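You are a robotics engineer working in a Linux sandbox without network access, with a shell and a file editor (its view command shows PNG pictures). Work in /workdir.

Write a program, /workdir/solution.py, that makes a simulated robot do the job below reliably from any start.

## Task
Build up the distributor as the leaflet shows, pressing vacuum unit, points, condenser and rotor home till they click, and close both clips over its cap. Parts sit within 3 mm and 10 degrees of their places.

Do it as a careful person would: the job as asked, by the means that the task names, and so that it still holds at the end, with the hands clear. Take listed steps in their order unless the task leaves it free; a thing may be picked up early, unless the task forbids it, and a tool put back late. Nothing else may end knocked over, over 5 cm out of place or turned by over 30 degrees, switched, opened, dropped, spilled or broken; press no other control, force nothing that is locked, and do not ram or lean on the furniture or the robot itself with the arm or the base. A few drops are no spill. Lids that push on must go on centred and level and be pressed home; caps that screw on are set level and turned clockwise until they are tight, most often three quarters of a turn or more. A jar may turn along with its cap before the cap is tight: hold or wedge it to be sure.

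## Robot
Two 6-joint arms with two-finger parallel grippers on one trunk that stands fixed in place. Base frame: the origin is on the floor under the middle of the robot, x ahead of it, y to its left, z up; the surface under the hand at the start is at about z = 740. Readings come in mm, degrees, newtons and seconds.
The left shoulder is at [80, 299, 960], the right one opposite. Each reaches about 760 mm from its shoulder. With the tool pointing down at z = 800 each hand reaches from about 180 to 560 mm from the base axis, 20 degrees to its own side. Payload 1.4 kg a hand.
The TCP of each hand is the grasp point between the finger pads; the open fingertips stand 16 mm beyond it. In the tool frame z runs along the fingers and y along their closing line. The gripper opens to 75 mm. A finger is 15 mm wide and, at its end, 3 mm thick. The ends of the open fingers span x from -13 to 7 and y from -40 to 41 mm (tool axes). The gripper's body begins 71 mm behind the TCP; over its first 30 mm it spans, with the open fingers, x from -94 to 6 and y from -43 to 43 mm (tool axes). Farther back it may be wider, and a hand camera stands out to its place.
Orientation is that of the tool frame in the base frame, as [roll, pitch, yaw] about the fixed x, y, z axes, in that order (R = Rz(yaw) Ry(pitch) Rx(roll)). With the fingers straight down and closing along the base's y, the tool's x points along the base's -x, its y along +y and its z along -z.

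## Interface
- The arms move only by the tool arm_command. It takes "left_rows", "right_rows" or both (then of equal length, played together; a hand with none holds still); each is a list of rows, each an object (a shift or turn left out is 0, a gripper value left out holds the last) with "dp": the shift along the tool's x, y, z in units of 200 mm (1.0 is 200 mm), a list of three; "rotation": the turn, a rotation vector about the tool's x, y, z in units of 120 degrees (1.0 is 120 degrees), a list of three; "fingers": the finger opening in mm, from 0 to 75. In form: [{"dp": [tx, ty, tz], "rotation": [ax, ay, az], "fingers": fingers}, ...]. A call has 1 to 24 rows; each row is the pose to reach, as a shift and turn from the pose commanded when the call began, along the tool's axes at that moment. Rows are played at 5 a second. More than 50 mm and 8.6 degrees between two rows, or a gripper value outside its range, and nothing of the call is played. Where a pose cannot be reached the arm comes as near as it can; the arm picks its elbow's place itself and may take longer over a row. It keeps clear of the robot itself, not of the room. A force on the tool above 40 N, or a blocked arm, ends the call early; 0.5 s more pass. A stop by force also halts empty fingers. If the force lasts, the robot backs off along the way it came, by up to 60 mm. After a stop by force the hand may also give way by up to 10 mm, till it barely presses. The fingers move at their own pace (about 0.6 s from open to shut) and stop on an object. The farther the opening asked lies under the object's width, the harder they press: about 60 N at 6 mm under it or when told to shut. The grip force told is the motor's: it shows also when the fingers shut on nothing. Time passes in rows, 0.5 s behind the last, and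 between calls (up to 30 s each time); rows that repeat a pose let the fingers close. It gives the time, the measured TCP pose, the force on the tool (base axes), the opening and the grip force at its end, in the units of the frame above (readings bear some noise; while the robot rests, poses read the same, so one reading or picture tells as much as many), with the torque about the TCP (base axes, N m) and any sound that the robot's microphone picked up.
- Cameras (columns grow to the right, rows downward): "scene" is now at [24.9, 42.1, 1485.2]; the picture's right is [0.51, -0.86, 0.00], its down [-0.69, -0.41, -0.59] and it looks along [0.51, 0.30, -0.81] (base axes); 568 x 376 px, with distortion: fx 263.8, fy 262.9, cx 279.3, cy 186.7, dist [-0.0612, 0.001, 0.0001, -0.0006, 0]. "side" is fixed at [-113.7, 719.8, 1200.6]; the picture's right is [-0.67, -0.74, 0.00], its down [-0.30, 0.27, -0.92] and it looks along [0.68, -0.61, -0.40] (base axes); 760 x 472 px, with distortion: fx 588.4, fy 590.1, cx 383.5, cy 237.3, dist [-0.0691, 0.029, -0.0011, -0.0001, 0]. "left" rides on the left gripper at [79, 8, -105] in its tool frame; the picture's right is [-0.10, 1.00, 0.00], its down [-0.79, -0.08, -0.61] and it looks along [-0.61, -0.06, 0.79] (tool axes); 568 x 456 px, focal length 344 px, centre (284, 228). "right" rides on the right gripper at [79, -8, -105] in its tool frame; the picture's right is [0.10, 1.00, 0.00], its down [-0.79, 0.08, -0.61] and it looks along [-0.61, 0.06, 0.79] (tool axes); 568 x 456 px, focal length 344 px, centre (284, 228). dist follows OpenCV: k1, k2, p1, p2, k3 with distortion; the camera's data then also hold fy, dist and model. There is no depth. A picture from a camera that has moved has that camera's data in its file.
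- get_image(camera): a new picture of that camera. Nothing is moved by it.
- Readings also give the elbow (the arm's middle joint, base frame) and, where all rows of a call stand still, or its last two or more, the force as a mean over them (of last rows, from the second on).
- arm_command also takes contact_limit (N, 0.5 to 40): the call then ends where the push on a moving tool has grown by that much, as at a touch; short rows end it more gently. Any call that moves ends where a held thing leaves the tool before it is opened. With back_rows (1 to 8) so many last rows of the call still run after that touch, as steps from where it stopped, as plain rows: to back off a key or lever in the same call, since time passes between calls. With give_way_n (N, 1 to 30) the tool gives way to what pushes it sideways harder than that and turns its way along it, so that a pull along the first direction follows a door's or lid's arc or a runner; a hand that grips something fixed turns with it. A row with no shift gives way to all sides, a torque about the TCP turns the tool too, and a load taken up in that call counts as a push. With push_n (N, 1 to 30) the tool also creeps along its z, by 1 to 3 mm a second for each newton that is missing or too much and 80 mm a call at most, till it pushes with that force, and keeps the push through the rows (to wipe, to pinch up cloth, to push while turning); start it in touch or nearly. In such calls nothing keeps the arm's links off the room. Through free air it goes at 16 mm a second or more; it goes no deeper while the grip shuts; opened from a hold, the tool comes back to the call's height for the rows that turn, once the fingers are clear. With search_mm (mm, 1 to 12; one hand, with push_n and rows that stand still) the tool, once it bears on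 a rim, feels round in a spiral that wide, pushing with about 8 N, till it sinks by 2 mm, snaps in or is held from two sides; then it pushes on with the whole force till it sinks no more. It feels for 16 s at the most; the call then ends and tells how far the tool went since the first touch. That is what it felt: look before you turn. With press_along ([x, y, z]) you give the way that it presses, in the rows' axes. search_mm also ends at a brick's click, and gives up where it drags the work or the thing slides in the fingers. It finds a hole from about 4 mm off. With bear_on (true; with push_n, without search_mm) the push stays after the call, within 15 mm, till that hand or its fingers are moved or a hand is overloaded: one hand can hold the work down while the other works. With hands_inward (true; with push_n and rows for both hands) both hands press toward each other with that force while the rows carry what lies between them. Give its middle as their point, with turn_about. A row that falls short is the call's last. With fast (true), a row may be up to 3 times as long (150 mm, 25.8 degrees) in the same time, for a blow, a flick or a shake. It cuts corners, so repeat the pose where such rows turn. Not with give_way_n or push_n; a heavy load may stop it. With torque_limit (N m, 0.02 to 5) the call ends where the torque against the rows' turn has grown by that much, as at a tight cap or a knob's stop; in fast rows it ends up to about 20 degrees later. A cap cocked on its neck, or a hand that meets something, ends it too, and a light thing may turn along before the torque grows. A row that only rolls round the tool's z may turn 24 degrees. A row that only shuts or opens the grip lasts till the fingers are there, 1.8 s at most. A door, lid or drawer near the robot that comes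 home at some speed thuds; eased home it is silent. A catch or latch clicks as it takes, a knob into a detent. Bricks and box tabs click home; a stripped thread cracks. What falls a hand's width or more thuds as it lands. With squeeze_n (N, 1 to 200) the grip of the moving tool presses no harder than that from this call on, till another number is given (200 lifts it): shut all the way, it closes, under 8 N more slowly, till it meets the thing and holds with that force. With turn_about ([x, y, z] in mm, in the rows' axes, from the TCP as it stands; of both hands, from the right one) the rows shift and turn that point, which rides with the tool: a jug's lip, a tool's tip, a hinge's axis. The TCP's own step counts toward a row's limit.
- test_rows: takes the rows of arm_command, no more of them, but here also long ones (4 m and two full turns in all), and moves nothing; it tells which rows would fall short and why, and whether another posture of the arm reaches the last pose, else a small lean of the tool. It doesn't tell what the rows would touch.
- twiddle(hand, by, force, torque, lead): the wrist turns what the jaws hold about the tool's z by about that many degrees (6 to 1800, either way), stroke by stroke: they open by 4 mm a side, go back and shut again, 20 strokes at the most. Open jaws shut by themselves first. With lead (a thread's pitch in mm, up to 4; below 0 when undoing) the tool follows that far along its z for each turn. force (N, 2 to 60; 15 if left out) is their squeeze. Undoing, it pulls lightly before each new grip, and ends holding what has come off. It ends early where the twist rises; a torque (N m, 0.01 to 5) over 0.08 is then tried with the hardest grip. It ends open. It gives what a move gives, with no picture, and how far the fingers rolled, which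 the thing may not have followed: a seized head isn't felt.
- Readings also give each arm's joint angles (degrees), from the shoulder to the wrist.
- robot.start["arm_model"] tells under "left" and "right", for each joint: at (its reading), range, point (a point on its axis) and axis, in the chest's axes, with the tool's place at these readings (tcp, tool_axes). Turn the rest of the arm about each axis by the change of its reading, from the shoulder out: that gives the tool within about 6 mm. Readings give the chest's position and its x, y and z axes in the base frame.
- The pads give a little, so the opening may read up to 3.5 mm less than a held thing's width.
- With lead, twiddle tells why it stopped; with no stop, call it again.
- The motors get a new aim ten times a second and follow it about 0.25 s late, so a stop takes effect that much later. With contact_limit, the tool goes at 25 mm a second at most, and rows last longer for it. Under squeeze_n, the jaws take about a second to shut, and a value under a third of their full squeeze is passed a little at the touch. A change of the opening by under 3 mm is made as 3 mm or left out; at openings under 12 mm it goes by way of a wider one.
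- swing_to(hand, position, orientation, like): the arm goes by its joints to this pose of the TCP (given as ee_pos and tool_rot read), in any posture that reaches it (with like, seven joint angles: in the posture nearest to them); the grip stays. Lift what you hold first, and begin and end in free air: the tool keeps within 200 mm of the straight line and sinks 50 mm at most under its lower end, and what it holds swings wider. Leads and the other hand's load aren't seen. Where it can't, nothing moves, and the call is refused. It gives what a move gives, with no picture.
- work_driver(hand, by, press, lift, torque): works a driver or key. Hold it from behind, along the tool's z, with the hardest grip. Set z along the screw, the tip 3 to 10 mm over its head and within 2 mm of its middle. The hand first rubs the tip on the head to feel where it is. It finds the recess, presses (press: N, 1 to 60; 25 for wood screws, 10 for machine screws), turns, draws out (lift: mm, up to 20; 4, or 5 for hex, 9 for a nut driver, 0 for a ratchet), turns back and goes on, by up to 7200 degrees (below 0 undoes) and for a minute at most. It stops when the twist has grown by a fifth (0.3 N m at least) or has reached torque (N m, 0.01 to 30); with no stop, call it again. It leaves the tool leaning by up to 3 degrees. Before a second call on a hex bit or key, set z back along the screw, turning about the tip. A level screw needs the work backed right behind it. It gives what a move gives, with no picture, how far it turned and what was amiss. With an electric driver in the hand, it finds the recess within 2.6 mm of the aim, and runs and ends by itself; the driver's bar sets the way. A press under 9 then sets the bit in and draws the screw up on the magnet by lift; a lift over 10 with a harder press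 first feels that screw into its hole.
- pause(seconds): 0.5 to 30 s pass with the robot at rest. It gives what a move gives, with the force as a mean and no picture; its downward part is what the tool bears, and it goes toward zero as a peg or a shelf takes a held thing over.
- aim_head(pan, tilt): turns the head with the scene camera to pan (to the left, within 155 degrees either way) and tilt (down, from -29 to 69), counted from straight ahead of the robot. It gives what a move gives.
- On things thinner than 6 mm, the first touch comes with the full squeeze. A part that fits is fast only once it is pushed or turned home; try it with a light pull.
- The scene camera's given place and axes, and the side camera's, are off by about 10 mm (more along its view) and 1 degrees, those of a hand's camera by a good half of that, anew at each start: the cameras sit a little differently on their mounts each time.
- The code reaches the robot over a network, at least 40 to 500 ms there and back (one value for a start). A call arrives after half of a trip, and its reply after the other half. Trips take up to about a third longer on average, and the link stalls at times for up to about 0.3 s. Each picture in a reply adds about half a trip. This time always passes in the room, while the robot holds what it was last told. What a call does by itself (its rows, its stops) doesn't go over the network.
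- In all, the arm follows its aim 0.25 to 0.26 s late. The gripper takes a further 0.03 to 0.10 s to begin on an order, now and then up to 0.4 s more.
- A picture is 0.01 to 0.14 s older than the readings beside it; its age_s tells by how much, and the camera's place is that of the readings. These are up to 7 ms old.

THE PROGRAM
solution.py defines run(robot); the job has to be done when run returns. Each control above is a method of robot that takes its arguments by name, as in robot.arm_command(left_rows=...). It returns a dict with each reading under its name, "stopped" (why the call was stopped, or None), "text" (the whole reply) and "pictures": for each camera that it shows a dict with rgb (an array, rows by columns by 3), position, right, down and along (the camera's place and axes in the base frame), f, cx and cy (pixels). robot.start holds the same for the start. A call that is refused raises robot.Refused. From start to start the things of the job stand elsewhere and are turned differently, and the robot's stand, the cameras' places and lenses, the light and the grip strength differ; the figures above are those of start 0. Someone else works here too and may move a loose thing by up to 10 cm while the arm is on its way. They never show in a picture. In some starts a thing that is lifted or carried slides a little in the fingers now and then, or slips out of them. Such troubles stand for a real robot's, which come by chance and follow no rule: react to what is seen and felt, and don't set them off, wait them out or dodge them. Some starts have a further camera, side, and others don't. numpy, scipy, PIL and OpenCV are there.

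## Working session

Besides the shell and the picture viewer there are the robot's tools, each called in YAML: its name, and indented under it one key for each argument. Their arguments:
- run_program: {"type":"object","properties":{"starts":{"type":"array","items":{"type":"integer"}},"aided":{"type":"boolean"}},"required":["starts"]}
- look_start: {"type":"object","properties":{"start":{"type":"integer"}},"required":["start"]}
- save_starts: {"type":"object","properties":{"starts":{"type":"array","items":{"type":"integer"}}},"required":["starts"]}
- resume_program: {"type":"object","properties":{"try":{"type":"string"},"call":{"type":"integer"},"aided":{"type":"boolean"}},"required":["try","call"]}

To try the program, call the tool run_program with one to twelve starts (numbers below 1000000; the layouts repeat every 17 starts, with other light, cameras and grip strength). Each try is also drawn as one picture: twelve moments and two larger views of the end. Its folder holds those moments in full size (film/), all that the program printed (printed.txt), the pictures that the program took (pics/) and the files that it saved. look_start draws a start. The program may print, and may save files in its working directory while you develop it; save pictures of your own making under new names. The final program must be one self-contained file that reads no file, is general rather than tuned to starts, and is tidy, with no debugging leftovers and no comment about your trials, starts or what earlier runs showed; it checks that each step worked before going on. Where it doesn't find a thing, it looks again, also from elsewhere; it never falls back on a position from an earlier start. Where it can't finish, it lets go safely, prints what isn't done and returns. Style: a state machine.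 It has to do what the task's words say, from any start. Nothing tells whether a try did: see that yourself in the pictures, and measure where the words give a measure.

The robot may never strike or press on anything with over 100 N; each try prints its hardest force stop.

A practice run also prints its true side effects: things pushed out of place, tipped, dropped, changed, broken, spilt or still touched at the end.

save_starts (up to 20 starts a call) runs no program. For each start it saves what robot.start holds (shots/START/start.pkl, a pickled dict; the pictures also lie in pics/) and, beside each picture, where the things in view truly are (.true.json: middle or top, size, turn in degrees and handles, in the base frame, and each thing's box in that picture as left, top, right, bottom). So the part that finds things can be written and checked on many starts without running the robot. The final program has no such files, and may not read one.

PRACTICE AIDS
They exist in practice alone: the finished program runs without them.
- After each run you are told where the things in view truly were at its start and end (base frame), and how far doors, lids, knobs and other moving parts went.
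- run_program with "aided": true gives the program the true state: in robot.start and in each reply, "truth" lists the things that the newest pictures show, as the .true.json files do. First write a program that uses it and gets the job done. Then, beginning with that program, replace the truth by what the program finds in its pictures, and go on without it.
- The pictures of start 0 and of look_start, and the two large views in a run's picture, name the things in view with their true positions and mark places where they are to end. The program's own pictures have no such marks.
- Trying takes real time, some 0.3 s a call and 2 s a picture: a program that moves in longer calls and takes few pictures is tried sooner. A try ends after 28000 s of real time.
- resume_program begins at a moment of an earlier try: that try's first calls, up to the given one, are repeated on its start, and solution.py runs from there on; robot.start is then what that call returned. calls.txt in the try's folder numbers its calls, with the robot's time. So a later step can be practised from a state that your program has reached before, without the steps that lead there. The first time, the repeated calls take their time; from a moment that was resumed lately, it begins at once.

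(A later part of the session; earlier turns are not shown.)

```bash
cd /workdir && cat src/f_plan.py
```

```text
# ----------------------------------------------------------------------------------------------
# Planning: room for the hand, routes, viewpoints, grasps and the seats of the parts
# ----------------------------------------------------------------------------------------------

HAND_CORNERS = np.array([[x, side * thick, z] for z, far, thick in zip(FINGER_Z, FINGER_FAR, FINGER_THICK)
                         for x in (far, FINGER_NEAR) for side in (-1, 1)])
CAMERA_MIDDLE, CAMERA_RADIUS = np.array([84, 0, -112]), 25
CAMERA_CORNERS = np.array([[x, y, z] for x, z in ((92, -103), (105, -116)) for y in (-25, 25)])
STAND_FRONT, STAND_TOP = 161, 856


def box_gap(points, low, high):
    return np.linalg.norm(np.maximum(np.maximum(low - points, points - high), 0), axis=1)


def hand_gap(points, opening):
    """The least distance from the hand to points in the tool's axes."""
    x, y, z = points.T
    beside = np.abs(y) - opening / 2
    finger = np.array([np.maximum(0.74 * (np.interp(z, FINGER_Z, FINGER_FAR) - x), x - FINGER_NEAR),
                       np.maximum(-beside, beside - np.interp(z, FINGER_Z, FINGER_THICK)), np.maximum(z - 16, -71 - z)])
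    finger = np.linalg.norm(np.maximum(finger, 0), axis=0) + np.minimum(finger.max(axis=0), 0)
    body = box_gap(points, (-94, -50, -105), (12, 50, -66))
    motor = box_gap(points, (-44, 0, -170), (-44, 0, -105)) - 38
    camera = box_gap(points, (0, -8, CAMERA_MIDDLE[2]), CAMERA_MIDDLE + (0, 8, 0)) - CAMERA_RADIUS
    return float(min(finger.min(), body.min(), motor.min(), camera.min()))


def hand_corners(opening):
    return HAND_CORNERS + np.sign(HAND_CORNERS * [0, 1, 0]) * opening / 2


def bench_gap(tool, opening):
    """The height of the hand's lowest point over the bench."""
    lowest = min((hand_corners(opening) @ tool[2, :3]).min(), CAMERA_MIDDLE @ tool[2, :3] - CAMERA_RADIUS)
    return lowest + tool[2, 3] - TABLE


def stand_gap(arm, joints, opening):
    """The room between the hand and the robot's own stand, as the robot reckons it."""
    x, _, z = carry(link_frames(arm.side, joints)[6], np.vstack([hand_corners(opening), CAMERA_CORNERS])).T
    return np.maximum(x - STAND_FRONT, z - STAND_TOP).min()


def things_gap(things, tool, opening, enough=30):
    """The least distance from the hand to some things; more than enough is not told apart."""
    gap, back = enough, inv(tool)
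    for thing in things:
        if hand_gap(carry(back, thing.middle)[None], opening) < thing.kind.mesh.radius + gap:
            gap = min(gap, hand_gap(carry(back @ thing.frame, thing.kind.cloud), opening))
    return gap


def points_gap(things, points, enough):
    gap = enough
    for thing in things:
        local = carry(inv(thing.frame), points)
        local = local[box_gap(local, thing.kind.mesh.low, thing.kind.mesh.high) < gap]
        if len(local):
            gap = min(gap, thing.kind.tree.query(local, distance_upper_bound=gap)[0].min())
    return gap


def arm_gap(things, arm, joints, opening, floor=0):
    """The room that the arm and its load have at these joint angles."""
    frames = arm.true_frames(joints)
    tool, forearm = frames[6], np.linspace(frames[2, :3, 3], frames[3, :3, 3], 6)
    gap = min(bench_gap(tool, opening) - floor, things_gap(things, tool, opening), stand_gap(arm, joints, opening) - 4,
              points_gap(things, np.vstack([forearm, frames[4, :3, 3]]), 80) - 50)
    if arm.load:
        mesh = arm.load.kind.mesh
        points = carry(tool @ arm.load.frame, mesh.cloud(mesh.radius / 5))
        gap = min(gap, points[:, 2].min() - TABLE - floor, points_gap(things, points, 30))
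    return gap


def raised(arm, tool, height):
    """Joint angles that hold the tool so much higher, drawn in as far as the arm's reach demands."""
    inward = unit((arm.foot - tool[:3, 3]) * [1, 1, 0])
    for drawn in np.arange(0, 2.01, 0.125) * height:
        joints = arm.joints_for(shift(*(height * UP + drawn * inward)) @ tool)
        if joint_room(joints) > 1:
            return joints
    return None


def route(things, arm, goal, floor=0):
    """Joint angles that lead clear of everything to the goal: up, across and down."""
    start, opening = arm.joints, arm.opening
    ends = [(joints, arm.tool_at(joints), arm_gap(things, arm, joints, opening, floor)) for joints in (start, goal)]

    def clear(a, b):
        way = step_between(arm.tool_at(a), arm.tool_at(b))
        for joints in np.linspace(a, b, math.ceil(max(norm(way[:3]) / 15, np.abs(b - a).max() / 5)) + 1)[1:]:
            place = arm.tool_at(joints)[:3, 3]
            needed = min(24, *(min(gap - 2, 5) + 0.15 * max(norm((place - tool[:3, 3]) * [1, 1, 0.3]) - 12, 0)
                               for _, tool, gap in ends))
            if arm_gap(things, arm, joints, opening, floor) < needed:
                return False
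        return True

    cruise = 160 if norm((ends[0][1] - ends[1][1])[:2, 3]) > 60 else 0
    for level in TABLE + np.concatenate([np.arange(cruise, 361, 40), np.arange(cruise - 40, -1, -40)]):
        corners = [joints if tool[2, 3] > level else raised(arm, tool, level - tool[2, 3]) for joints, tool, _ in ends]
        if all(corner is not None for corner in corners):
            path = [start, *corners, goal]
            if clear(*corners) and clear(*path[:2]) and clear(*path[2:]):
                return path[1:]
    return None


def viewpoints(things, arm, point, distance, floor=0):
    """Joint angles from which the arm's camera shows a point clear of the fingers, the best first."""
    found, outward = [], heading(point - arm.foot)
    for turn, tilt in itertools.product(range(-100, 101, 25), (-15, 0, 15, 30, 42)):
        rot = rz(outward + turn) @ ry(-tilt) @ DOWN
        eye = point - distance * rot @ [-sin(19), 0, cos(19)]
        joints = arm.joints_for(pose(rot, eye - rot @ arm.mount[:3, 3]))
        if joint_room(joints) > 4 and arm_gap(things, arm, joints, arm.opening, floor) > 20:
            hidden = points_gap([t for t in things if norm(t.middle - point) > t.kind.mesh.radius],
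                                np.linspace(point, eye, 25)[2:], 15) < 15
            found.append((abs(turn) / 100 + abs(tilt - 5) / 30 + 3 * hidden, joints))
    return sorted(found, key=lambda entry: entry[0])


class Grasp:
    """A way to hold a part: the tool's pose in the part's axes. A firm one will do for seating it."""

    def __init__(self, tool, middle, width, play, cost=0.0, firm=True):
        self.tool, self.middle, self.width, self.play, self.cost, self.firm = tool, middle, width, play, cost, firm
        self.opening = width + 2 * play

    def skewed(self, frame):
        """Rougher grasps of the part at a frame, turned about the vertical and leaning sideways."""
        for turn, lean in itertools.product((0, -20, 20), (0, -11, 11, -21, 21)):
            if turn or lean:
                level = np.cross(frame[2, :3], self.tool[:3, 1])
                rot = rotmat(frame[2, :3] * turn) @ rotmat(unit(level) * lean)
                tool = pose(rot, self.middle) @ shift(*-self.middle) @ self.tool
                yield Grasp(tool, self.middle, self.width, self.play + 1, self.cost + abs(turn) / 15 + abs(lean) / 8, False)


def grasps(kind, middle, width, turns, tilts, depths, play=6, cost=0.0, firm=True, axes=LEVEL):
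    """Grasps that come down on a point, closing along y turned about z and tilted about that line."""
    found = []
    for turn, tilt, depth in itertools.product(turns, tilts, depths):
        tool = pose(axes @ rz(turn) @ ry(tilt) @ DOWN, middle) @ shift(-2, 0, -depth)
        if hand_gap(carry(inv(tool), kind.cloud), width + 2 * play) > 0.9:
            found.append(Grasp(tool, np.array(middle, float), width, play, cost + 0.15 * (depth - depths[0]), firm))
    return found


ROUND, HALVES, QUARTERS = range(0, 360, 15), (0, 180), (90, 270)
ALL_TILTS, SOME_TILTS = range(-180, 180, 9), (0, -10, 10, -20, 20, -30, 30, -40, 40, -48, 48)
GRASPS = {
    VACUUM: grasps(VACUUM, (-36.8, 0, 0), 45.6, HALVES, range(-72, 73, 6), (4,), play=8),
    PLATE: grasps(PLATE, (0, 0, 13), 23.2, ROUND, SOME_TILTS, (9, 11, 13), play=4),
    POINTS: grasps(POINTS, (0, 0, 9.5), 28, QUARTERS, ALL_TILTS, (9, 11, 13))
    + grasps(POINTS, (-8.5, 0, 9.5), 13.6, HALVES, ALL_TILTS, (11, 13), cost=1, firm=False)
    + grasps(POINTS, (-8.5, 0, 8.4), 17, HALVES, ALL_TILTS, (11, 13, 14.5), cost=1, firm=False, axes=rx(90)),
    CONDENSER: grasps(CONDENSER, (0, 0, 10), 24, QUARTERS, ALL_TILTS, (10, 12))
    + grasps(CONDENSER, (0, 0, 8.8), 16.4, HALVES, SOME_TILTS, (11, 13), cost=1, firm=False),
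    SHAFT: grasps(SHAFT, (0, 0, 88), 11.6, ROUND, range(-60, 61, 10), (7, 10), play=4)
    + grasps(SHAFT, (0, 0, 45), 11.8, ROUND, (85, 100, 115, 130, -85, -100, -115, -130), (10,), cost=1, firm=False)
    + grasps(SHAFT, (0, 0, 88), 11.6, ROUND, (70, -70, 80, -80), (10,), play=4, cost=1, firm=False),
    WEIGHT: sum((grasps(WEIGHT, (22 * cos(a), 22 * sin(a), 5.5), 15.3, (a + 90, a + 270), SOME_TILTS, (12, 13.5), 5,
                        abs(a - 40) / 40, 15 < a < 75) for a in (10, 25, 40, 55, 70, 82)), []),
    ROTOR: grasps(ROTOR, (0, 0, 9.5), 24, ROUND, SOME_TILTS, (9, 12)),
    CAP: grasps(CAP, (0, 0, 89), 17.2, ROUND, SOME_TILTS, (3, 8), play=5),
}


class Seat:
    """Where a part belongs on its base, from which way it comes and how deep it goes in."""

    def __init__(self, kind, base, frames, depth, way=-UP, clicks=False, let_go=0.0):
        self.kind, self.base, self.frames, self.depth, self.way = kind, base, frames, depth, np.array(way, float)
        self.clicks, self.let_go = clicks, let_go


def turns_at(place, turns):
    return [pose(rz(turn), place) for turn in turns]


SEATS = [
    Seat(VACUUM, HOUSING, [shift(-30.8, 0, 54)], 12.7, way=(1, 0, 0), clicks=True),
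    Seat(PLATE, HOUSING, [shift(0, 0, 74)], 10),
    Seat(POINTS, PLATE, [shift(0, 25.5, 4)], 4.4, clicks=True),
    Seat(CONDENSER, PLATE, turns_at((0, -25.5, 4), HALVES), 4.4, clicks=True),
    Seat(SHAFT, HOUSING, turns_at((0, 0, 39.3), ROUND), 52.7),
    Seat(SHAFT, HOUSING, turns_at((0, 0, 33), HALVES), 59),
    Seat(WEIGHT, SHAFT, turns_at((0, 0, 72), (90,)), 11.3, let_go=5),
    Seat(WEIGHT, SHAFT, turns_at((0, 0, 72), (270,)), 11.3, let_go=5),
    Seat(ROTOR, SHAFT, turns_at((0, 0, 84.3), (270,)), 9.7, clicks=True),
    Seat(CAP, HOUSING, turns_at((0, 0, 78), HALVES), 6),
]


class Move:
    """A part's way from where it lies: the arm, the grasp, and its seat or a stop on the bench."""

    def __init__(self, cost, arm, grasp, goal, final):
        self.cost, self.arm, self.grasp, self.goal, self.final = cost, arm, grasp, goal, final


def cheapest(costs, count):
    return dict(sorted(costs.items(), key=lambda item: item[1])[:count])


class Planner:
    """Finds a grasp that serves both where a part lies and at its seat, or else a stop between."""

    def __init__(self, arms, others, part, seat, base):
        self.others, self.part, self.seat, self.base = others, part, seat, base
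        self.way = base[:3, :3] @ seat.way
        self.choices = list(itertools.product(arms, GRASPS[part.kind]))

    @staticmethod
    def awkwardness(arm, tool, opening, rise):
        """The cost of a tool pose for an arm that must get there from a rise away."""
        joints = arm.joints_for(tool)
        if joint_room(joints) < 2.5 or joint_room(arm.joints_for(shift(*rise) @ tool)) < 0.5:
            return math.inf
        if tool[0, 3] < 350 and stand_gap(arm, joints, opening) < 12:
            return math.inf
        return (angle_between(tool[:3, 2], -UP) / 35) ** 2 + max(0, 1 - joint_room(joints) / 15) * 2

    def reachable(self, frame, choices, low=0.8):
        """The cost of those pairs of an arm and a grasp that get at the part over an empty bench."""
        costs = {}
        for arm, grasp in choices:
            tool = frame @ grasp.tool
            if tool[2, 2] < -0.6 and abs(tool[2, 1]) < 0.4 and bench_gap(tool, grasp.opening) > low:
                lean = abs(tool[2, 1])
                cost = self.awkwardness(arm, tool, grasp.opening, 10 * UP) + grasp.cost + 5 * lean
                if cost < math.inf and (lean < 0.2 or not grasp.firm):
                    costs[arm, grasp] = cost
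        return costs

    def room(self, tool, opening, rise):
        return min(things_gap(self.others, shift(*(share * rise)) @ tool, opening, 10) for share in (0, 0.4, 1))

    def level_choices(self, up):
        """The pairs of an arm and a grasp that come from above and close level, given the part's upward way."""
        return [(arm, grasp) for arm, grasp in self.choices
                if abs(up @ grasp.tool[:3, 1]) < 0.2 and up @ grasp.tool[:3, 2] < -0.6]

    def picks(self):
        """The cost of each way to pick the part up, with rough ways only where there is no good one."""
        def roomy(choices):
            costs = {}
            for (arm, grasp), cost in cheapest(self.reachable(frame, choices), 400).items():
                room = self.room(frame @ grasp.tool, grasp.opening, 40 * UP)
                if room > 2:
                    costs[arm, grasp] = cost + (10 - room) / 3
            return costs

        frame = self.part.frame
        level = self.level_choices(frame[2, :3])
        costs = roomy(level)
        if min(costs.values(), default=math.inf) > 5:
            costs.update(roomy((arm, rough) for arm, grasp in level for rough in grasp.skewed(frame)))
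        return costs

    def blindness(self, arm, tool, goal):
        """The cost of a poor view of the seat from the camera."""
        camera = shift(*(-self.way * self.seat.depth)) @ tool @ arm.mount
        mouth = goal[:3, 3] - self.way * self.seat.depth
        _, down, along = carry(inv(camera), mouth)
        steep = angle_between(mouth - camera[:3, 3], -UP)
        return max(0, -down / along - 0.35) * 25 + max(0, steep - 60) / 10 + max(0, 18 - steep) / 4

    def seatings(self, choices, enough=12):
        """The cheapest moves by which these pairs of an arm and a grasp seat the part."""
        options, rise = [], -self.way * (self.seat.depth + 8)
        for ((arm, grasp), before), frame in itertools.product(choices.items(), self.seat.frames):
            goal = self.base @ frame
            tool = shift(*(-self.way * self.seat.let_go)) @ goal @ grasp.tool
            if grasp.firm and tool[2, 2] < -0.6 and bench_gap(tool, grasp.opening) > 4:
                cost = before + self.awkwardness(arm, tool, grasp.opening, rise)
                if cost < math.inf:
                    options.append((Move(cost + self.blindness(arm, tool, goal), arm, grasp, goal, True), tool))
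        moves = {}
        for move, tool in sorted(options, key=lambda option: option[0].cost):
            if len(moves) < enough and (move.arm, move.grasp) not in moves:
                room = self.room(tool, move.grasp.width + 2, rise)
                if room > 0.3:
                    move.cost += max(0, 4 - room) / 2
                    moves[move.arm, move.grasp] = move
        return moves

    def ways_down(self):
        """The turns in which the part may be let go on the bench, each with the one that it comes to rest in."""
        kind = self.part.kind
        now = kind.lying_near(self.part.frame)[:3, :3]
        if kind is SHAFT:
            now = ry(65) @ rz(heading((-now[2, 0], now[2, 1])))
        yield now, now
        for rest in (rest[:3, :3] for rest in kind.rests if kind in (POINTS, CONDENSER, ROTOR)):
            if abs(rest[2] @ now[2]) < 0.5:
                yield rest @ rotmat(unit(np.cross(now[2], rest[2])) * 24), rest

    def relay(self, picks, spots):
        """The move to the stop on the bench from which the seat is best reached, or None."""
        picks, best, resting = cheapest(picks, 50), None, self.part.kind.resting
        for held, rest in self.ways_down():
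            seatings = self.seatings({choice: 0 for choice in self.level_choices(rest[2])}, 60)
            for spot, turn in itertools.product(spots, range(0, 360, 30)):
                goal = pose(rz(turn), spot) @ resting(held)
                puts = {choice: cost + picks[choice] for choice, cost in self.reachable(goal, picks, -1).items()}
                if puts:
                    onward = self.reachable(pose(rz(turn), spot) @ resting(rest), seatings)
                    onward = sorted(cost + seatings[choice].cost for choice, cost in onward.items())
                    onward = np.mean(onward[:4]) if len(onward) > 1 else 20 - 5 * rest[2, 2] + abs(spot[1]) / 100
                    for (arm, grasp), cost in cheapest(puts, 3).items():
                        if ((best is None or cost + onward < best.cost)
                                and self.room(goal @ grasp.tool, grasp.opening, 40 * UP) > 9):
                            best = Move(cost + onward, arm, grasp, goal, False)
        return best

    def plan(self, picks, spots):
        """The best move for these ways to hold the part, or None."""
        move = min(self.seatings(picks).values(), key=lambda move: move.cost, default=None)
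        if move is None or move.cost > 7:
            relay = self.relay(picks, spots)
            if relay and (move is None or relay.cost + 4 < move.cost):
                return relay
        return move
```

```bash
cd /workdir && cat src/e_world.py src/g_crew.py
```

```text
# ----------------------------------------------------------------------------------------------
# The map: where things are and how the arms err, adjusted to everything seen so far
# ----------------------------------------------------------------------------------------------

VIEW_NOISE = np.array([0.35, 0.35, 0.35, 0.1, 0.1, 0.1])
FIT_NOISE = np.array([0.1, 0.1, 0.1, 0.15, 0.15, 0.15])
MOUNT_SPREAD = np.array([5, 5, 5, 0.6, 0.6, 0.6])
GRID_PACE = 3.0
GRID = np.stack(np.meshgrid(np.arange(150, 850, GRID_PACE), np.arange(-720, 720, GRID_PACE), [TABLE]), axis=-1)[:, :, 0]


def doubt_about(frame, point, spread):
    """The covariance of a frame's step from spreads along and about the base's axes at a point."""
    turn = adjoint(inv(frame) @ pose(at=point)) * spread
    return turn @ turn.T


def resting_doubt(kind, frame, place, turn):
    """The covariance of a thing that lies on the bench somewhere near a frame."""
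    height, tilt = (0.2, 0.15) if kind.axis is None else (2, 5)
    doubt = doubt_about(frame, carry(frame, kind.mesh.middle), [place, place, height, tilt, tilt, turn])
    if kind is SHAFT:
        doubt[5, 5] += 15 ** 2
    return doubt


class Thing:
    """A thing at one place. Once it is moved, a new one stands for it."""

    def __init__(self, kind, frame, doubt=None):
        self.kind, self.frame = kind, frame
        self.anchor(np.eye(6) if doubt is None else doubt)

    def anchor(self, doubt):
        self.prior, self.doubt = self.frame, doubt

    @property
    def middle(self):
        return carry(self.frame, self.kind.mesh.middle)


class View:
    """A picture by an arm's camera, and the things that were measured in it."""

    def __init__(self, arm, picture):
        self.arm, self.picture, self.sightings, self.noise = arm, picture, [], np.zeros(6)
        joints = arm.joints
        taken = nominal_joints(arm.side, picture.frame @ inv(nominal_mount(arm.side)))
        self.joints = joints if taken is None or np.abs(taken - joints).max() > 0.5 else (joints + taken) / 2
        self.hand, self.cover = hand_mesh(arm.opening), None

    @property
    def camera(self):
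        return self.arm.tool_at(self.joints) @ self.arm.mount @ step_pose(self.noise)

    def shows(self, points):
        """The pixels of points, and whether they are uncovered and near enough to be made out."""
        seen = carry(inv(self.camera), points)
        pixels = self.picture.project(seen)
        near = (seen[..., 2] > 50) & (np.linalg.norm(seen, axis=-1) < 560)
        return pixels, near & self.picture.holds(pixels) & (sample(self.cover, pixels) == 0)


class World:
    def __init__(self, arms):
        self.arms, self.things, self.marks, self.views = arms, [], [], []
        self.mounts = {arm: [] for arm in arms}
        self.covariance = np.diag(np.tile(ERRORS_SPREAD, 2) ** 2)

    def find(self, kind):
        return [thing for thing in self.things if thing.kind is kind]

    def columns(self, item):
        if item in self.arms:
            return 21 * self.arms.index(item) + np.arange(21)
        return 42 + 6 * self.marks.index(item) + np.arange(6)

    def adjust(self, rounds=1):
        """Improves the arms' errors and the places of the things by least squares."""
        for _ in range(rounds):
            size = 42 + 6 * len(self.marks)
            normal, pull, solved = np.zeros((size, size)), np.zeros(size), []
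            for arm in self.arms:
                columns = self.columns(arm)
                normal[columns, columns] = 1 / ERRORS_SPREAD ** 2
                pull[columns] = (ERRORS_MEAN - arm.errors) / ERRORS_SPREAD ** 2
            for mark in self.marks:
                columns, trust = self.columns(mark), np.linalg.inv(mark.doubt)
                normal[np.ix_(columns, columns)] = trust
                pull[columns] = -trust @ step_between(mark.prior, mark.frame)
            for view in self.views:
                columns, slopes, miss, noise = self.equations(view)
                trust = np.linalg.inv(np.eye(len(miss)) + noise @ noise.T)
                if view is not self.views[-1]:
                    trust /= 1 + miss @ trust @ miss / (6 * len(miss))
                normal[np.ix_(columns, columns)] += slopes.T @ trust @ slopes
                pull[columns] += slopes.T @ trust @ miss
                solved = columns, slopes, miss, noise.T @ trust
            self.covariance = np.linalg.inv(normal)
            step = self.covariance @ pull
            for arm in self.arms:
                arm.errors = arm.errors + step[self.columns(arm)]
            for mark in self.marks:
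                mark.frame = mark.frame @ step_pose(step[self.columns(mark)])
            columns, slopes, miss, gain = solved
            self.views[-1].noise = VIEW_NOISE * (gain @ (miss - slopes @ step[columns]))

    def equations(self, view):
        camera, by_errors = view.arm.camera_slopes(view.joints)
        count = len(view.sightings)
        columns, slopes = [self.columns(view.arm)], np.zeros((6 * count, 21 + 6 * count))
        miss, noise = np.zeros(6 * count), np.zeros((6 * count, 6))
        for index, (mark, seen, beyond, weight) in enumerate(view.sightings):
            rows, expected = slice(6 * index, 6 * index + 6), inv(camera) @ mark.frame
            by_camera = -weight @ adjoint(inv(expected))
            slopes[rows, :21], slopes[rows, 21 + 6 * index:27 + 6 * index] = by_camera @ by_errors, weight
            miss[rows], noise[rows] = weight @ (step_between(expected, seen) + beyond), by_camera * VIEW_NOISE
            columns.append(self.columns(mark))
        return np.concatenate(columns), slopes, miss, noise

    def record(self, view, thing, fit):
        """Adds what a fit tells to the map."""
        if thing not in self.marks:
            self.marks.append(thing)
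        if view not in self.views:
            self.views.append(view)
        grip = np.linalg.inv(np.linalg.inv(fit.grip + 1e-6 * np.eye(6)) + np.diag(FIT_NOISE ** 2))
        if thing.kind is VACUUM:
            grip[3], grip[:, 3] = 0, 0
        values, vectors = np.linalg.eigh(grip)
        view.sightings.append((thing, fit.frame, fit.held_back(), (vectors * np.sqrt(np.maximum(values, 0))).T))
        self.adjust(3 if len(self.views) < 14 else 1)
        if view is self.views[-1]:
            view.arm.tweak = view.arm.mount @ step_pose(view.noise) @ inv(view.arm.mount)

    def slopes_to(self, arm, joints, thing):
        """How the pose that a camera sees of a thing changes with each unknown of the map."""
        camera, by_errors = arm.camera_slopes(joints)
        slopes = np.zeros((6, len(self.covariance)))
        slopes[:, self.columns(arm)] = -adjoint(inv(thing.frame) @ camera) @ by_errors
        if thing in self.marks:
            slopes[:, self.columns(thing)] = np.eye(6)
        return slopes

    def doubt(self, view, thing):
        """The covariance of a thing's pose as the view's camera has it."""
        slopes = self.slopes_to(view.arm, view.joints, thing)
        noise = adjoint(inv(thing.frame) @ view.camera) * VIEW_NOISE
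        return slopes @ self.covariance @ slopes.T + noise @ noise.T + (0 if thing in self.marks else thing.doubt)

    def screens(self, view, kind, frame, leave_out=None):
        """The hand and the things that may cover a thing in the view or stand behind it."""
        back = inv(view.camera)
        line = carry(back @ frame, kind.mesh.middle)
        bodies = [(view.hand, inv(view.arm.mount))]
        if view.arm.load not in (None, leave_out):
            bodies.append((view.arm.load.kind.mesh, inv(view.arm.mount) @ view.arm.load.frame))
        for other in self.things:
            middle = carry(back, other.middle)
            apart = angle_between(line, middle) * DEG
            if other is not leave_out and apart < 1.1 * (kind.mesh.radius / norm(line)
                                                         + other.kind.mesh.radius / norm(middle)):
                bodies.append((other.kind.mesh, back @ other.frame))
        return bodies

    def fit(self, view, thing, slack=0.0):
        """A fit of the thing that starts where the view ought to show it, or None if it cannot."""
        frame = inv(view.camera) @ thing.frame
        middle = carry(frame, thing.kind.mesh.middle)
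        if middle[2] < 50 or not view.picture.holds(view.picture.project(middle), -10):
            return None
        return Fit(view.picture, thing.kind.mesh, frame, 2 * self.doubt(view, thing) + slack,
                   self.screens(view, thing.kind, thing.frame, thing))

    def track(self, view, thing):
        """Measures a known thing in a view and tells whether it was seen there."""
        fit = self.fit(view, thing)
        if fit is None or fit.slide().shown < 0.12 or not fit.settle().plausible:
            return False
        self.record(view, thing, fit)
        return True

    def measure_mount(self, view):
        """Learns how the camera sits on the hand from where it shows the fingers."""
        arm, found = view.arm, self.mounts[view.arm]
        nominal = nominal_mount(arm.side)
        turn = adjoint(nominal) * MOUNT_SPREAD
        fit = FingerFit(view.picture, view.hand, inv(nominal), turn @ turn.T).slide().settle()
        if fit.support > 0.4:
            found.append(step_between(nominal, inv(fit.frame)))
            arm.mount = nominal @ step_pose(np.median(found, axis=0))

    def cover(self, view):
        """Marks what the hand and the known things take up in a view."""
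        back, picture = inv(view.camera), view.picture
        cover = np.zeros(picture.size[::-1], np.uint8)
        for mesh, frame in [(view.hand, inv(view.arm.mount))] + [(t.kind.mesh, back @ t.frame) for t in self.things]:
            corners = carry(frame, mesh.points)[mesh.faces]
            for triangle in np.rint(picture.project(corners[corners[:, :, 2].min(axis=1) > 5])).astype(np.int32):
                cv2.fillConvexPoly(cover, triangle, 1)
        view.cover = cv2.dilate(cover, np.ones((5, 5), np.uint8))

    def place_leaflet(self, views):
        """Finds the leaflet behind the housing by the rim of its paper."""
        self.things = [thing for thing in self.things if thing.kind is not LEAFLET]
        rim = [((0, y, 0), (0, 0, 1)) for y in np.linspace(-200, 200, 21)]
        rim += [((0, 210 * side, z), (0, -side, 0)) for z in np.linspace(10, 130, 8) for side in (-1, 1)]
        points = np.array([np.add(point, np.multiply(inward, step)) for step in (5, -5) for point, inward in rim])
        signs, housing = np.repeat([1, -1], len(rim)), self.find(HOUSING)[0].frame
        shifts = np.array([(x, y, 0) for x in range(90, 230, 4) for y in range(-100, 101, 5)]) @ housing[:3, :3].T
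        frames = [housing @ pose(rz(turn)) for turn in np.arange(-9, 9.1, 1.5)]
        scores = np.zeros((len(frames), len(shifts)))
        for view in views:
            self.cover(view)
            for score, frame in zip(scores, frames):
                pixels, free = view.shows(carry(frame, points @ ry(27).T) + shifts[:, None])
                paper = np.maximum(view.picture.evidence(pixels, PAPER), 0) * free
                score += paper @ signs
        turn, place = np.unravel_index(scores.argmax(), scores.shape)
        self.things.append(Thing(LEAFLET, shift(*shifts[place]) @ frames[turn]))

    @staticmethod
    def spots(view, kind, region):
        """The points in a region of the grid where the colours hint at a kind of thing, best first."""
        points, size = GRID + carry(kind.rests[0], kind.mesh.middle), kind.mesh.radius / GRID_PACE
        pixels, free = view.shows(points)
        hints = np.maximum(view.picture.evidence(pixels, kind.key), 0) * (free & region)
        hints = cv2.GaussianBlur(hints.astype(np.float32), (0, 0), 0.45 * size)
        peaks = (hints == cv2.dilate(hints, np.ones((2 * int(size) + 1,) * 2, np.uint8))) & (hints > 0.12)
        return points[peaks][np.argsort(-hints[peaks])][:4]

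    def identify(self, view, kind, spot, rests):
        """The best fit of a kind of thing that lies at a spot in one of these ways, or None."""
        tries, eye = [], view.camera[:3, 3]
        for rest in rests:
            height = carry(rest, kind.mesh.middle)[2] + TABLE
            x, y, _ = spot + (eye - spot) * (height - spot[2]) / (eye[2] - spot[2])
            for turn in range(0, kind.period if rest[2, 2] > 0.99 else 360, 120 if kind in (PLATE, CAP) else 22):
                frame = pose(rz(turn), (x, y, TABLE)) @ rest
                fit = self.fit(view, Thing(kind, frame, resting_doubt(kind, frame, 0.15 * kind.mesh.radius + 3, 10)))
                if fit and fit.slide().colour > 0.2 and fit.shown > 0.3:
                    tries.append(fit)
        if kind is HOUSING:
            tries = [fit for fit in tries if (view.camera @ fit.frame)[:2, 0] @ spot[:2] > 0]
        tries = [fit.settle((3, 2, 1.3)) for fit in sorted(tries, key=lambda fit: -fit.colour)[:4]]
        return self.best_turn(kind, max(tries, key=lambda fit: fit.score)) if tries else None

    @staticmethod
    def best_turn(kind, fit):
        """Tries the turns about its axis that make a thing look nearly the same."""
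        if fit.support < 0.2:
            return fit
        tries = [fit.turned(turn).settle((2, 1.3)) for turn in range(kind.lookalike, kind.period, kind.lookalike)]
        return max([fit] + tries, key=lambda fit: fit.score).settle((1.1, 0.8))

    def add(self, view, kind, fit):
        """Puts a thing that was found on the bench into the map."""
        frame = kind.lying_near(view.camera @ fit.frame)
        self.things.append(Thing(kind, frame, resting_doubt(kind, frame, 30, 20)))
        self.record(view, self.things[-1], fit)
        return self.things[-1]
# ----------------------------------------------------------------------------------------------
# Moving about and looking
# ----------------------------------------------------------------------------------------------

LOOSE = [CAP, PLATE, SHAFT, VACUUM, ROTOR, BLOCK, POINTS, WEIGHT, WEIGHT, CONDENSER]


def clip_frame(housing, side, angle):
    return housing @ pose(rz(90 - 90 * side)) @ pose(rx(-angle), CLIP_PIVOT)


class Crew:
    """The two arms, of which one works while the other is parked, and what they know of the bench."""

    def __init__(self, robot):
        self.link = Link(robot)
        self.arms = [Arm(self.link, name) for name in ("left", "right")]
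        self.world = World(self.arms)
        self.floor, self.working, self.visited = 130, None, []
        self.wood = np.zeros(GRID.shape[:2])

    @property
    def housing(self):
        return self.world.find(HOUSING)[0]

    @staticmethod
    def parking(arm):
        return nominal_joints(arm.side, pose(DOWN, (200, 420 * arm.side, 980)))

    def park(self):
        if self.working:
            self.travel(self.working, self.parking(self.working))
            self.working = None

    def travel(self, arm, goal, opening=None):
        """Takes an arm to joint angles on a route clear of everything known."""
        if self.working is not arm:
            self.park()
        self.working = arm
        path = goal is not None and route(self.world.things, arm, goal, self.floor)
        if not path:
            raise Setback(f"the {arm.name} arm finds no route")
        arm.tweak = np.eye(4)
        if not arm.aim_known:
            arm.go(path[:1])
            arm.swing(path[0])
        arm.go(path)
        if opening is not None and abs(arm.opening - opening) > 2:
            arm.set_fingers(opening)

    def look(self, arm):
        view = View(arm, self.link.picture(arm.name))
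        if arm.load is None and len(self.world.mounts[arm]) < 5:
            self.world.measure_mount(view)
        return view

    def look_at(self, point, distance, arms=None, worth=None):
        """Looks at a point from a good place that has not been used for it before."""
        options = []
        for arm in arms or self.arms:
            for cost, joints in viewpoints(self.world.things, arm, point, distance, self.floor):
                repeats = sum(other is arm and np.abs(joints - seen).max() < 12 for other, seen in self.visited[-12:])
                cost += 2 * repeats + 0.5 * (arm is not self.working) + norm(point - arm.foot) / 200
                options.append((cost - (worth(arm, joints) if worth else 0), arm, joints))
        for _, arm, joints in sorted(options, key=lambda option: option[0])[:6]:
            if arm is not self.working or route(self.world.things, arm, joints, self.floor):
                self.travel(arm, joints)
                self.visited.append((arm, joints))
                return self.look(arm)
        return None

    def sweep(self, interest, limit):
        """Yields views of the bench that go where the interest is greatest and use it up."""
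        interest = interest.astype(np.float32)
        for _ in range(limit):
            smooth = cv2.GaussianBlur(interest, (0, 0), 40 / GRID_PACE)
            point = GRID[np.unravel_index(smooth.argmax(), smooth.shape)]
            interest *= 1 - 0.6 * (np.linalg.norm(GRID - point, axis=2) < 70)
            view = self.look_at(point, 350) or self.look_at(point, 430)
            if view:
                yield view
                interest *= 1 - 0.8 * self.note_bench(view)

    def note_bench(self, view):
        """Notes where a view shows bare bench, and returns all of the grid that it shows well."""
        self.world.cover(view)
        pixels, free = view.shows(GRID)
        self.wood += free * view.picture.evidence(pixels, BENCH)
        return cv2.erode(free.astype(np.uint8), np.ones((13, 13), np.uint8))

    def bench(self):
        """The part of the grid that belongs to the job: round the housing and not under the leaflet."""
        x, y, _ = np.moveaxis(carry(inv(self.housing.frame), GRID), -1, 0)
        behind, beside, _ = np.moveaxis(carry(inv(self.world.find(LEAFLET)[0].frame), GRID), -1, 0)
        return (np.abs(x) < 250) & (np.abs(y) < 470) & ((behind < 0) | (np.abs(beside) > 210))

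    def spot(self, view, kinds, region, anyhow=False):
        """Adds the things of these kinds that a view shows in a region to the map."""
        for kind in kinds:
            self.world.cover(view)
            rests = kind.rests if anyhow or kind is SHAFT else kind.rests[:2 if kind is POINTS else 1]
            fits = [self.world.identify(view, kind, point, rests) for point in self.world.spots(view, kind, region)]
            fits = [fit for fit in fits if fit and fit.convincing]
            if fits:
                self.world.add(view, kind, max(fits, key=lambda fit: fit.score))

    def missing(self, kinds):
        return [kind for index, kind in enumerate(kinds) if kinds[:index].count(kind) >= len(self.world.find(kind))]

    def find_housing(self):
        ahead = (GRID[..., 0] > 320) & (np.linalg.norm(GRID[..., :2], axis=2) < 680)
        for view in self.sweep(ahead * np.exp(-(GRID[..., 1] / 400) ** 2) * (GRID[..., 0] < 560), 16):
            self.spot(view, [HOUSING], ahead)
            if self.world.find(HOUSING):
                return view
        raise Setback("the housing was not found")

    def calibrate(self, arm):
        """Looks at the housing from the places that tell most about an arm's errors."""
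        def worth(_, joints):
            slopes = self.world.slopes_to(arm, joints, self.housing) / VIEW_NOISE[:, None]
            return 0.5 * np.linalg.slogdet(np.eye(6) + slopes @ self.world.covariance @ slopes.T)[1]

        views = []
        for _ in range(7):
            view = (self.look_at(self.housing.middle, 250, [arm], worth)
                    or self.look_at(self.housing.middle, 400, [arm], worth))
            if view and self.world.track(view, self.housing):
                views.append(view)
            if view is None or len(views) == 4:
                break
        return views

    def survey(self):
        """Finds the housing, learns the arms' errors by it, and finds the leaflet and the parts."""
        for arm in sorted(self.arms, key=lambda arm: -arm.side * arm.tool[1, 3]):
            arm.swing(self.parking(arm))
        views = [self.find_housing()]
        self.world.things.append(Thing(LEAFLET, self.housing.frame @ shift(110, 0, 0)))
        for arm in sorted(self.arms, key=lambda arm: arm is not self.working):
            views += self.calibrate(arm)
        self.housing.anchor(np.eye(6) * 0.02 ** 2)
        self.world.things += [Thing(CLIP, clip_frame(self.housing.frame, side, CLIP_OPEN)) for side in (1, -1)]
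        self.world.place_leaflet(views)
        interest = self.bench().astype(float)
        for view in views:
            self.spot(view, self.missing(LOOSE), self.bench())
            interest *= 1 - 0.8 * self.note_bench(view)
        for count, view in enumerate(self.sweep(interest, 20)):
            views.append(view)
            self.study(view, self.missing(LOOSE), self.bench(), anyhow=count > 9)
            if not self.missing(LOOSE):
                break
        self.world.place_leaflet(views)
        self.floor = 0

    def study(self, view, kinds, region, anyhow):
        """Measures the large things that a view shows and looks for those that are missing."""
        for kind in (HOUSING, CAP, PLATE):
            for thing in self.world.find(kind):
                self.world.track(view, thing)
        self.spot(view, kinds, region, anyhow)
```

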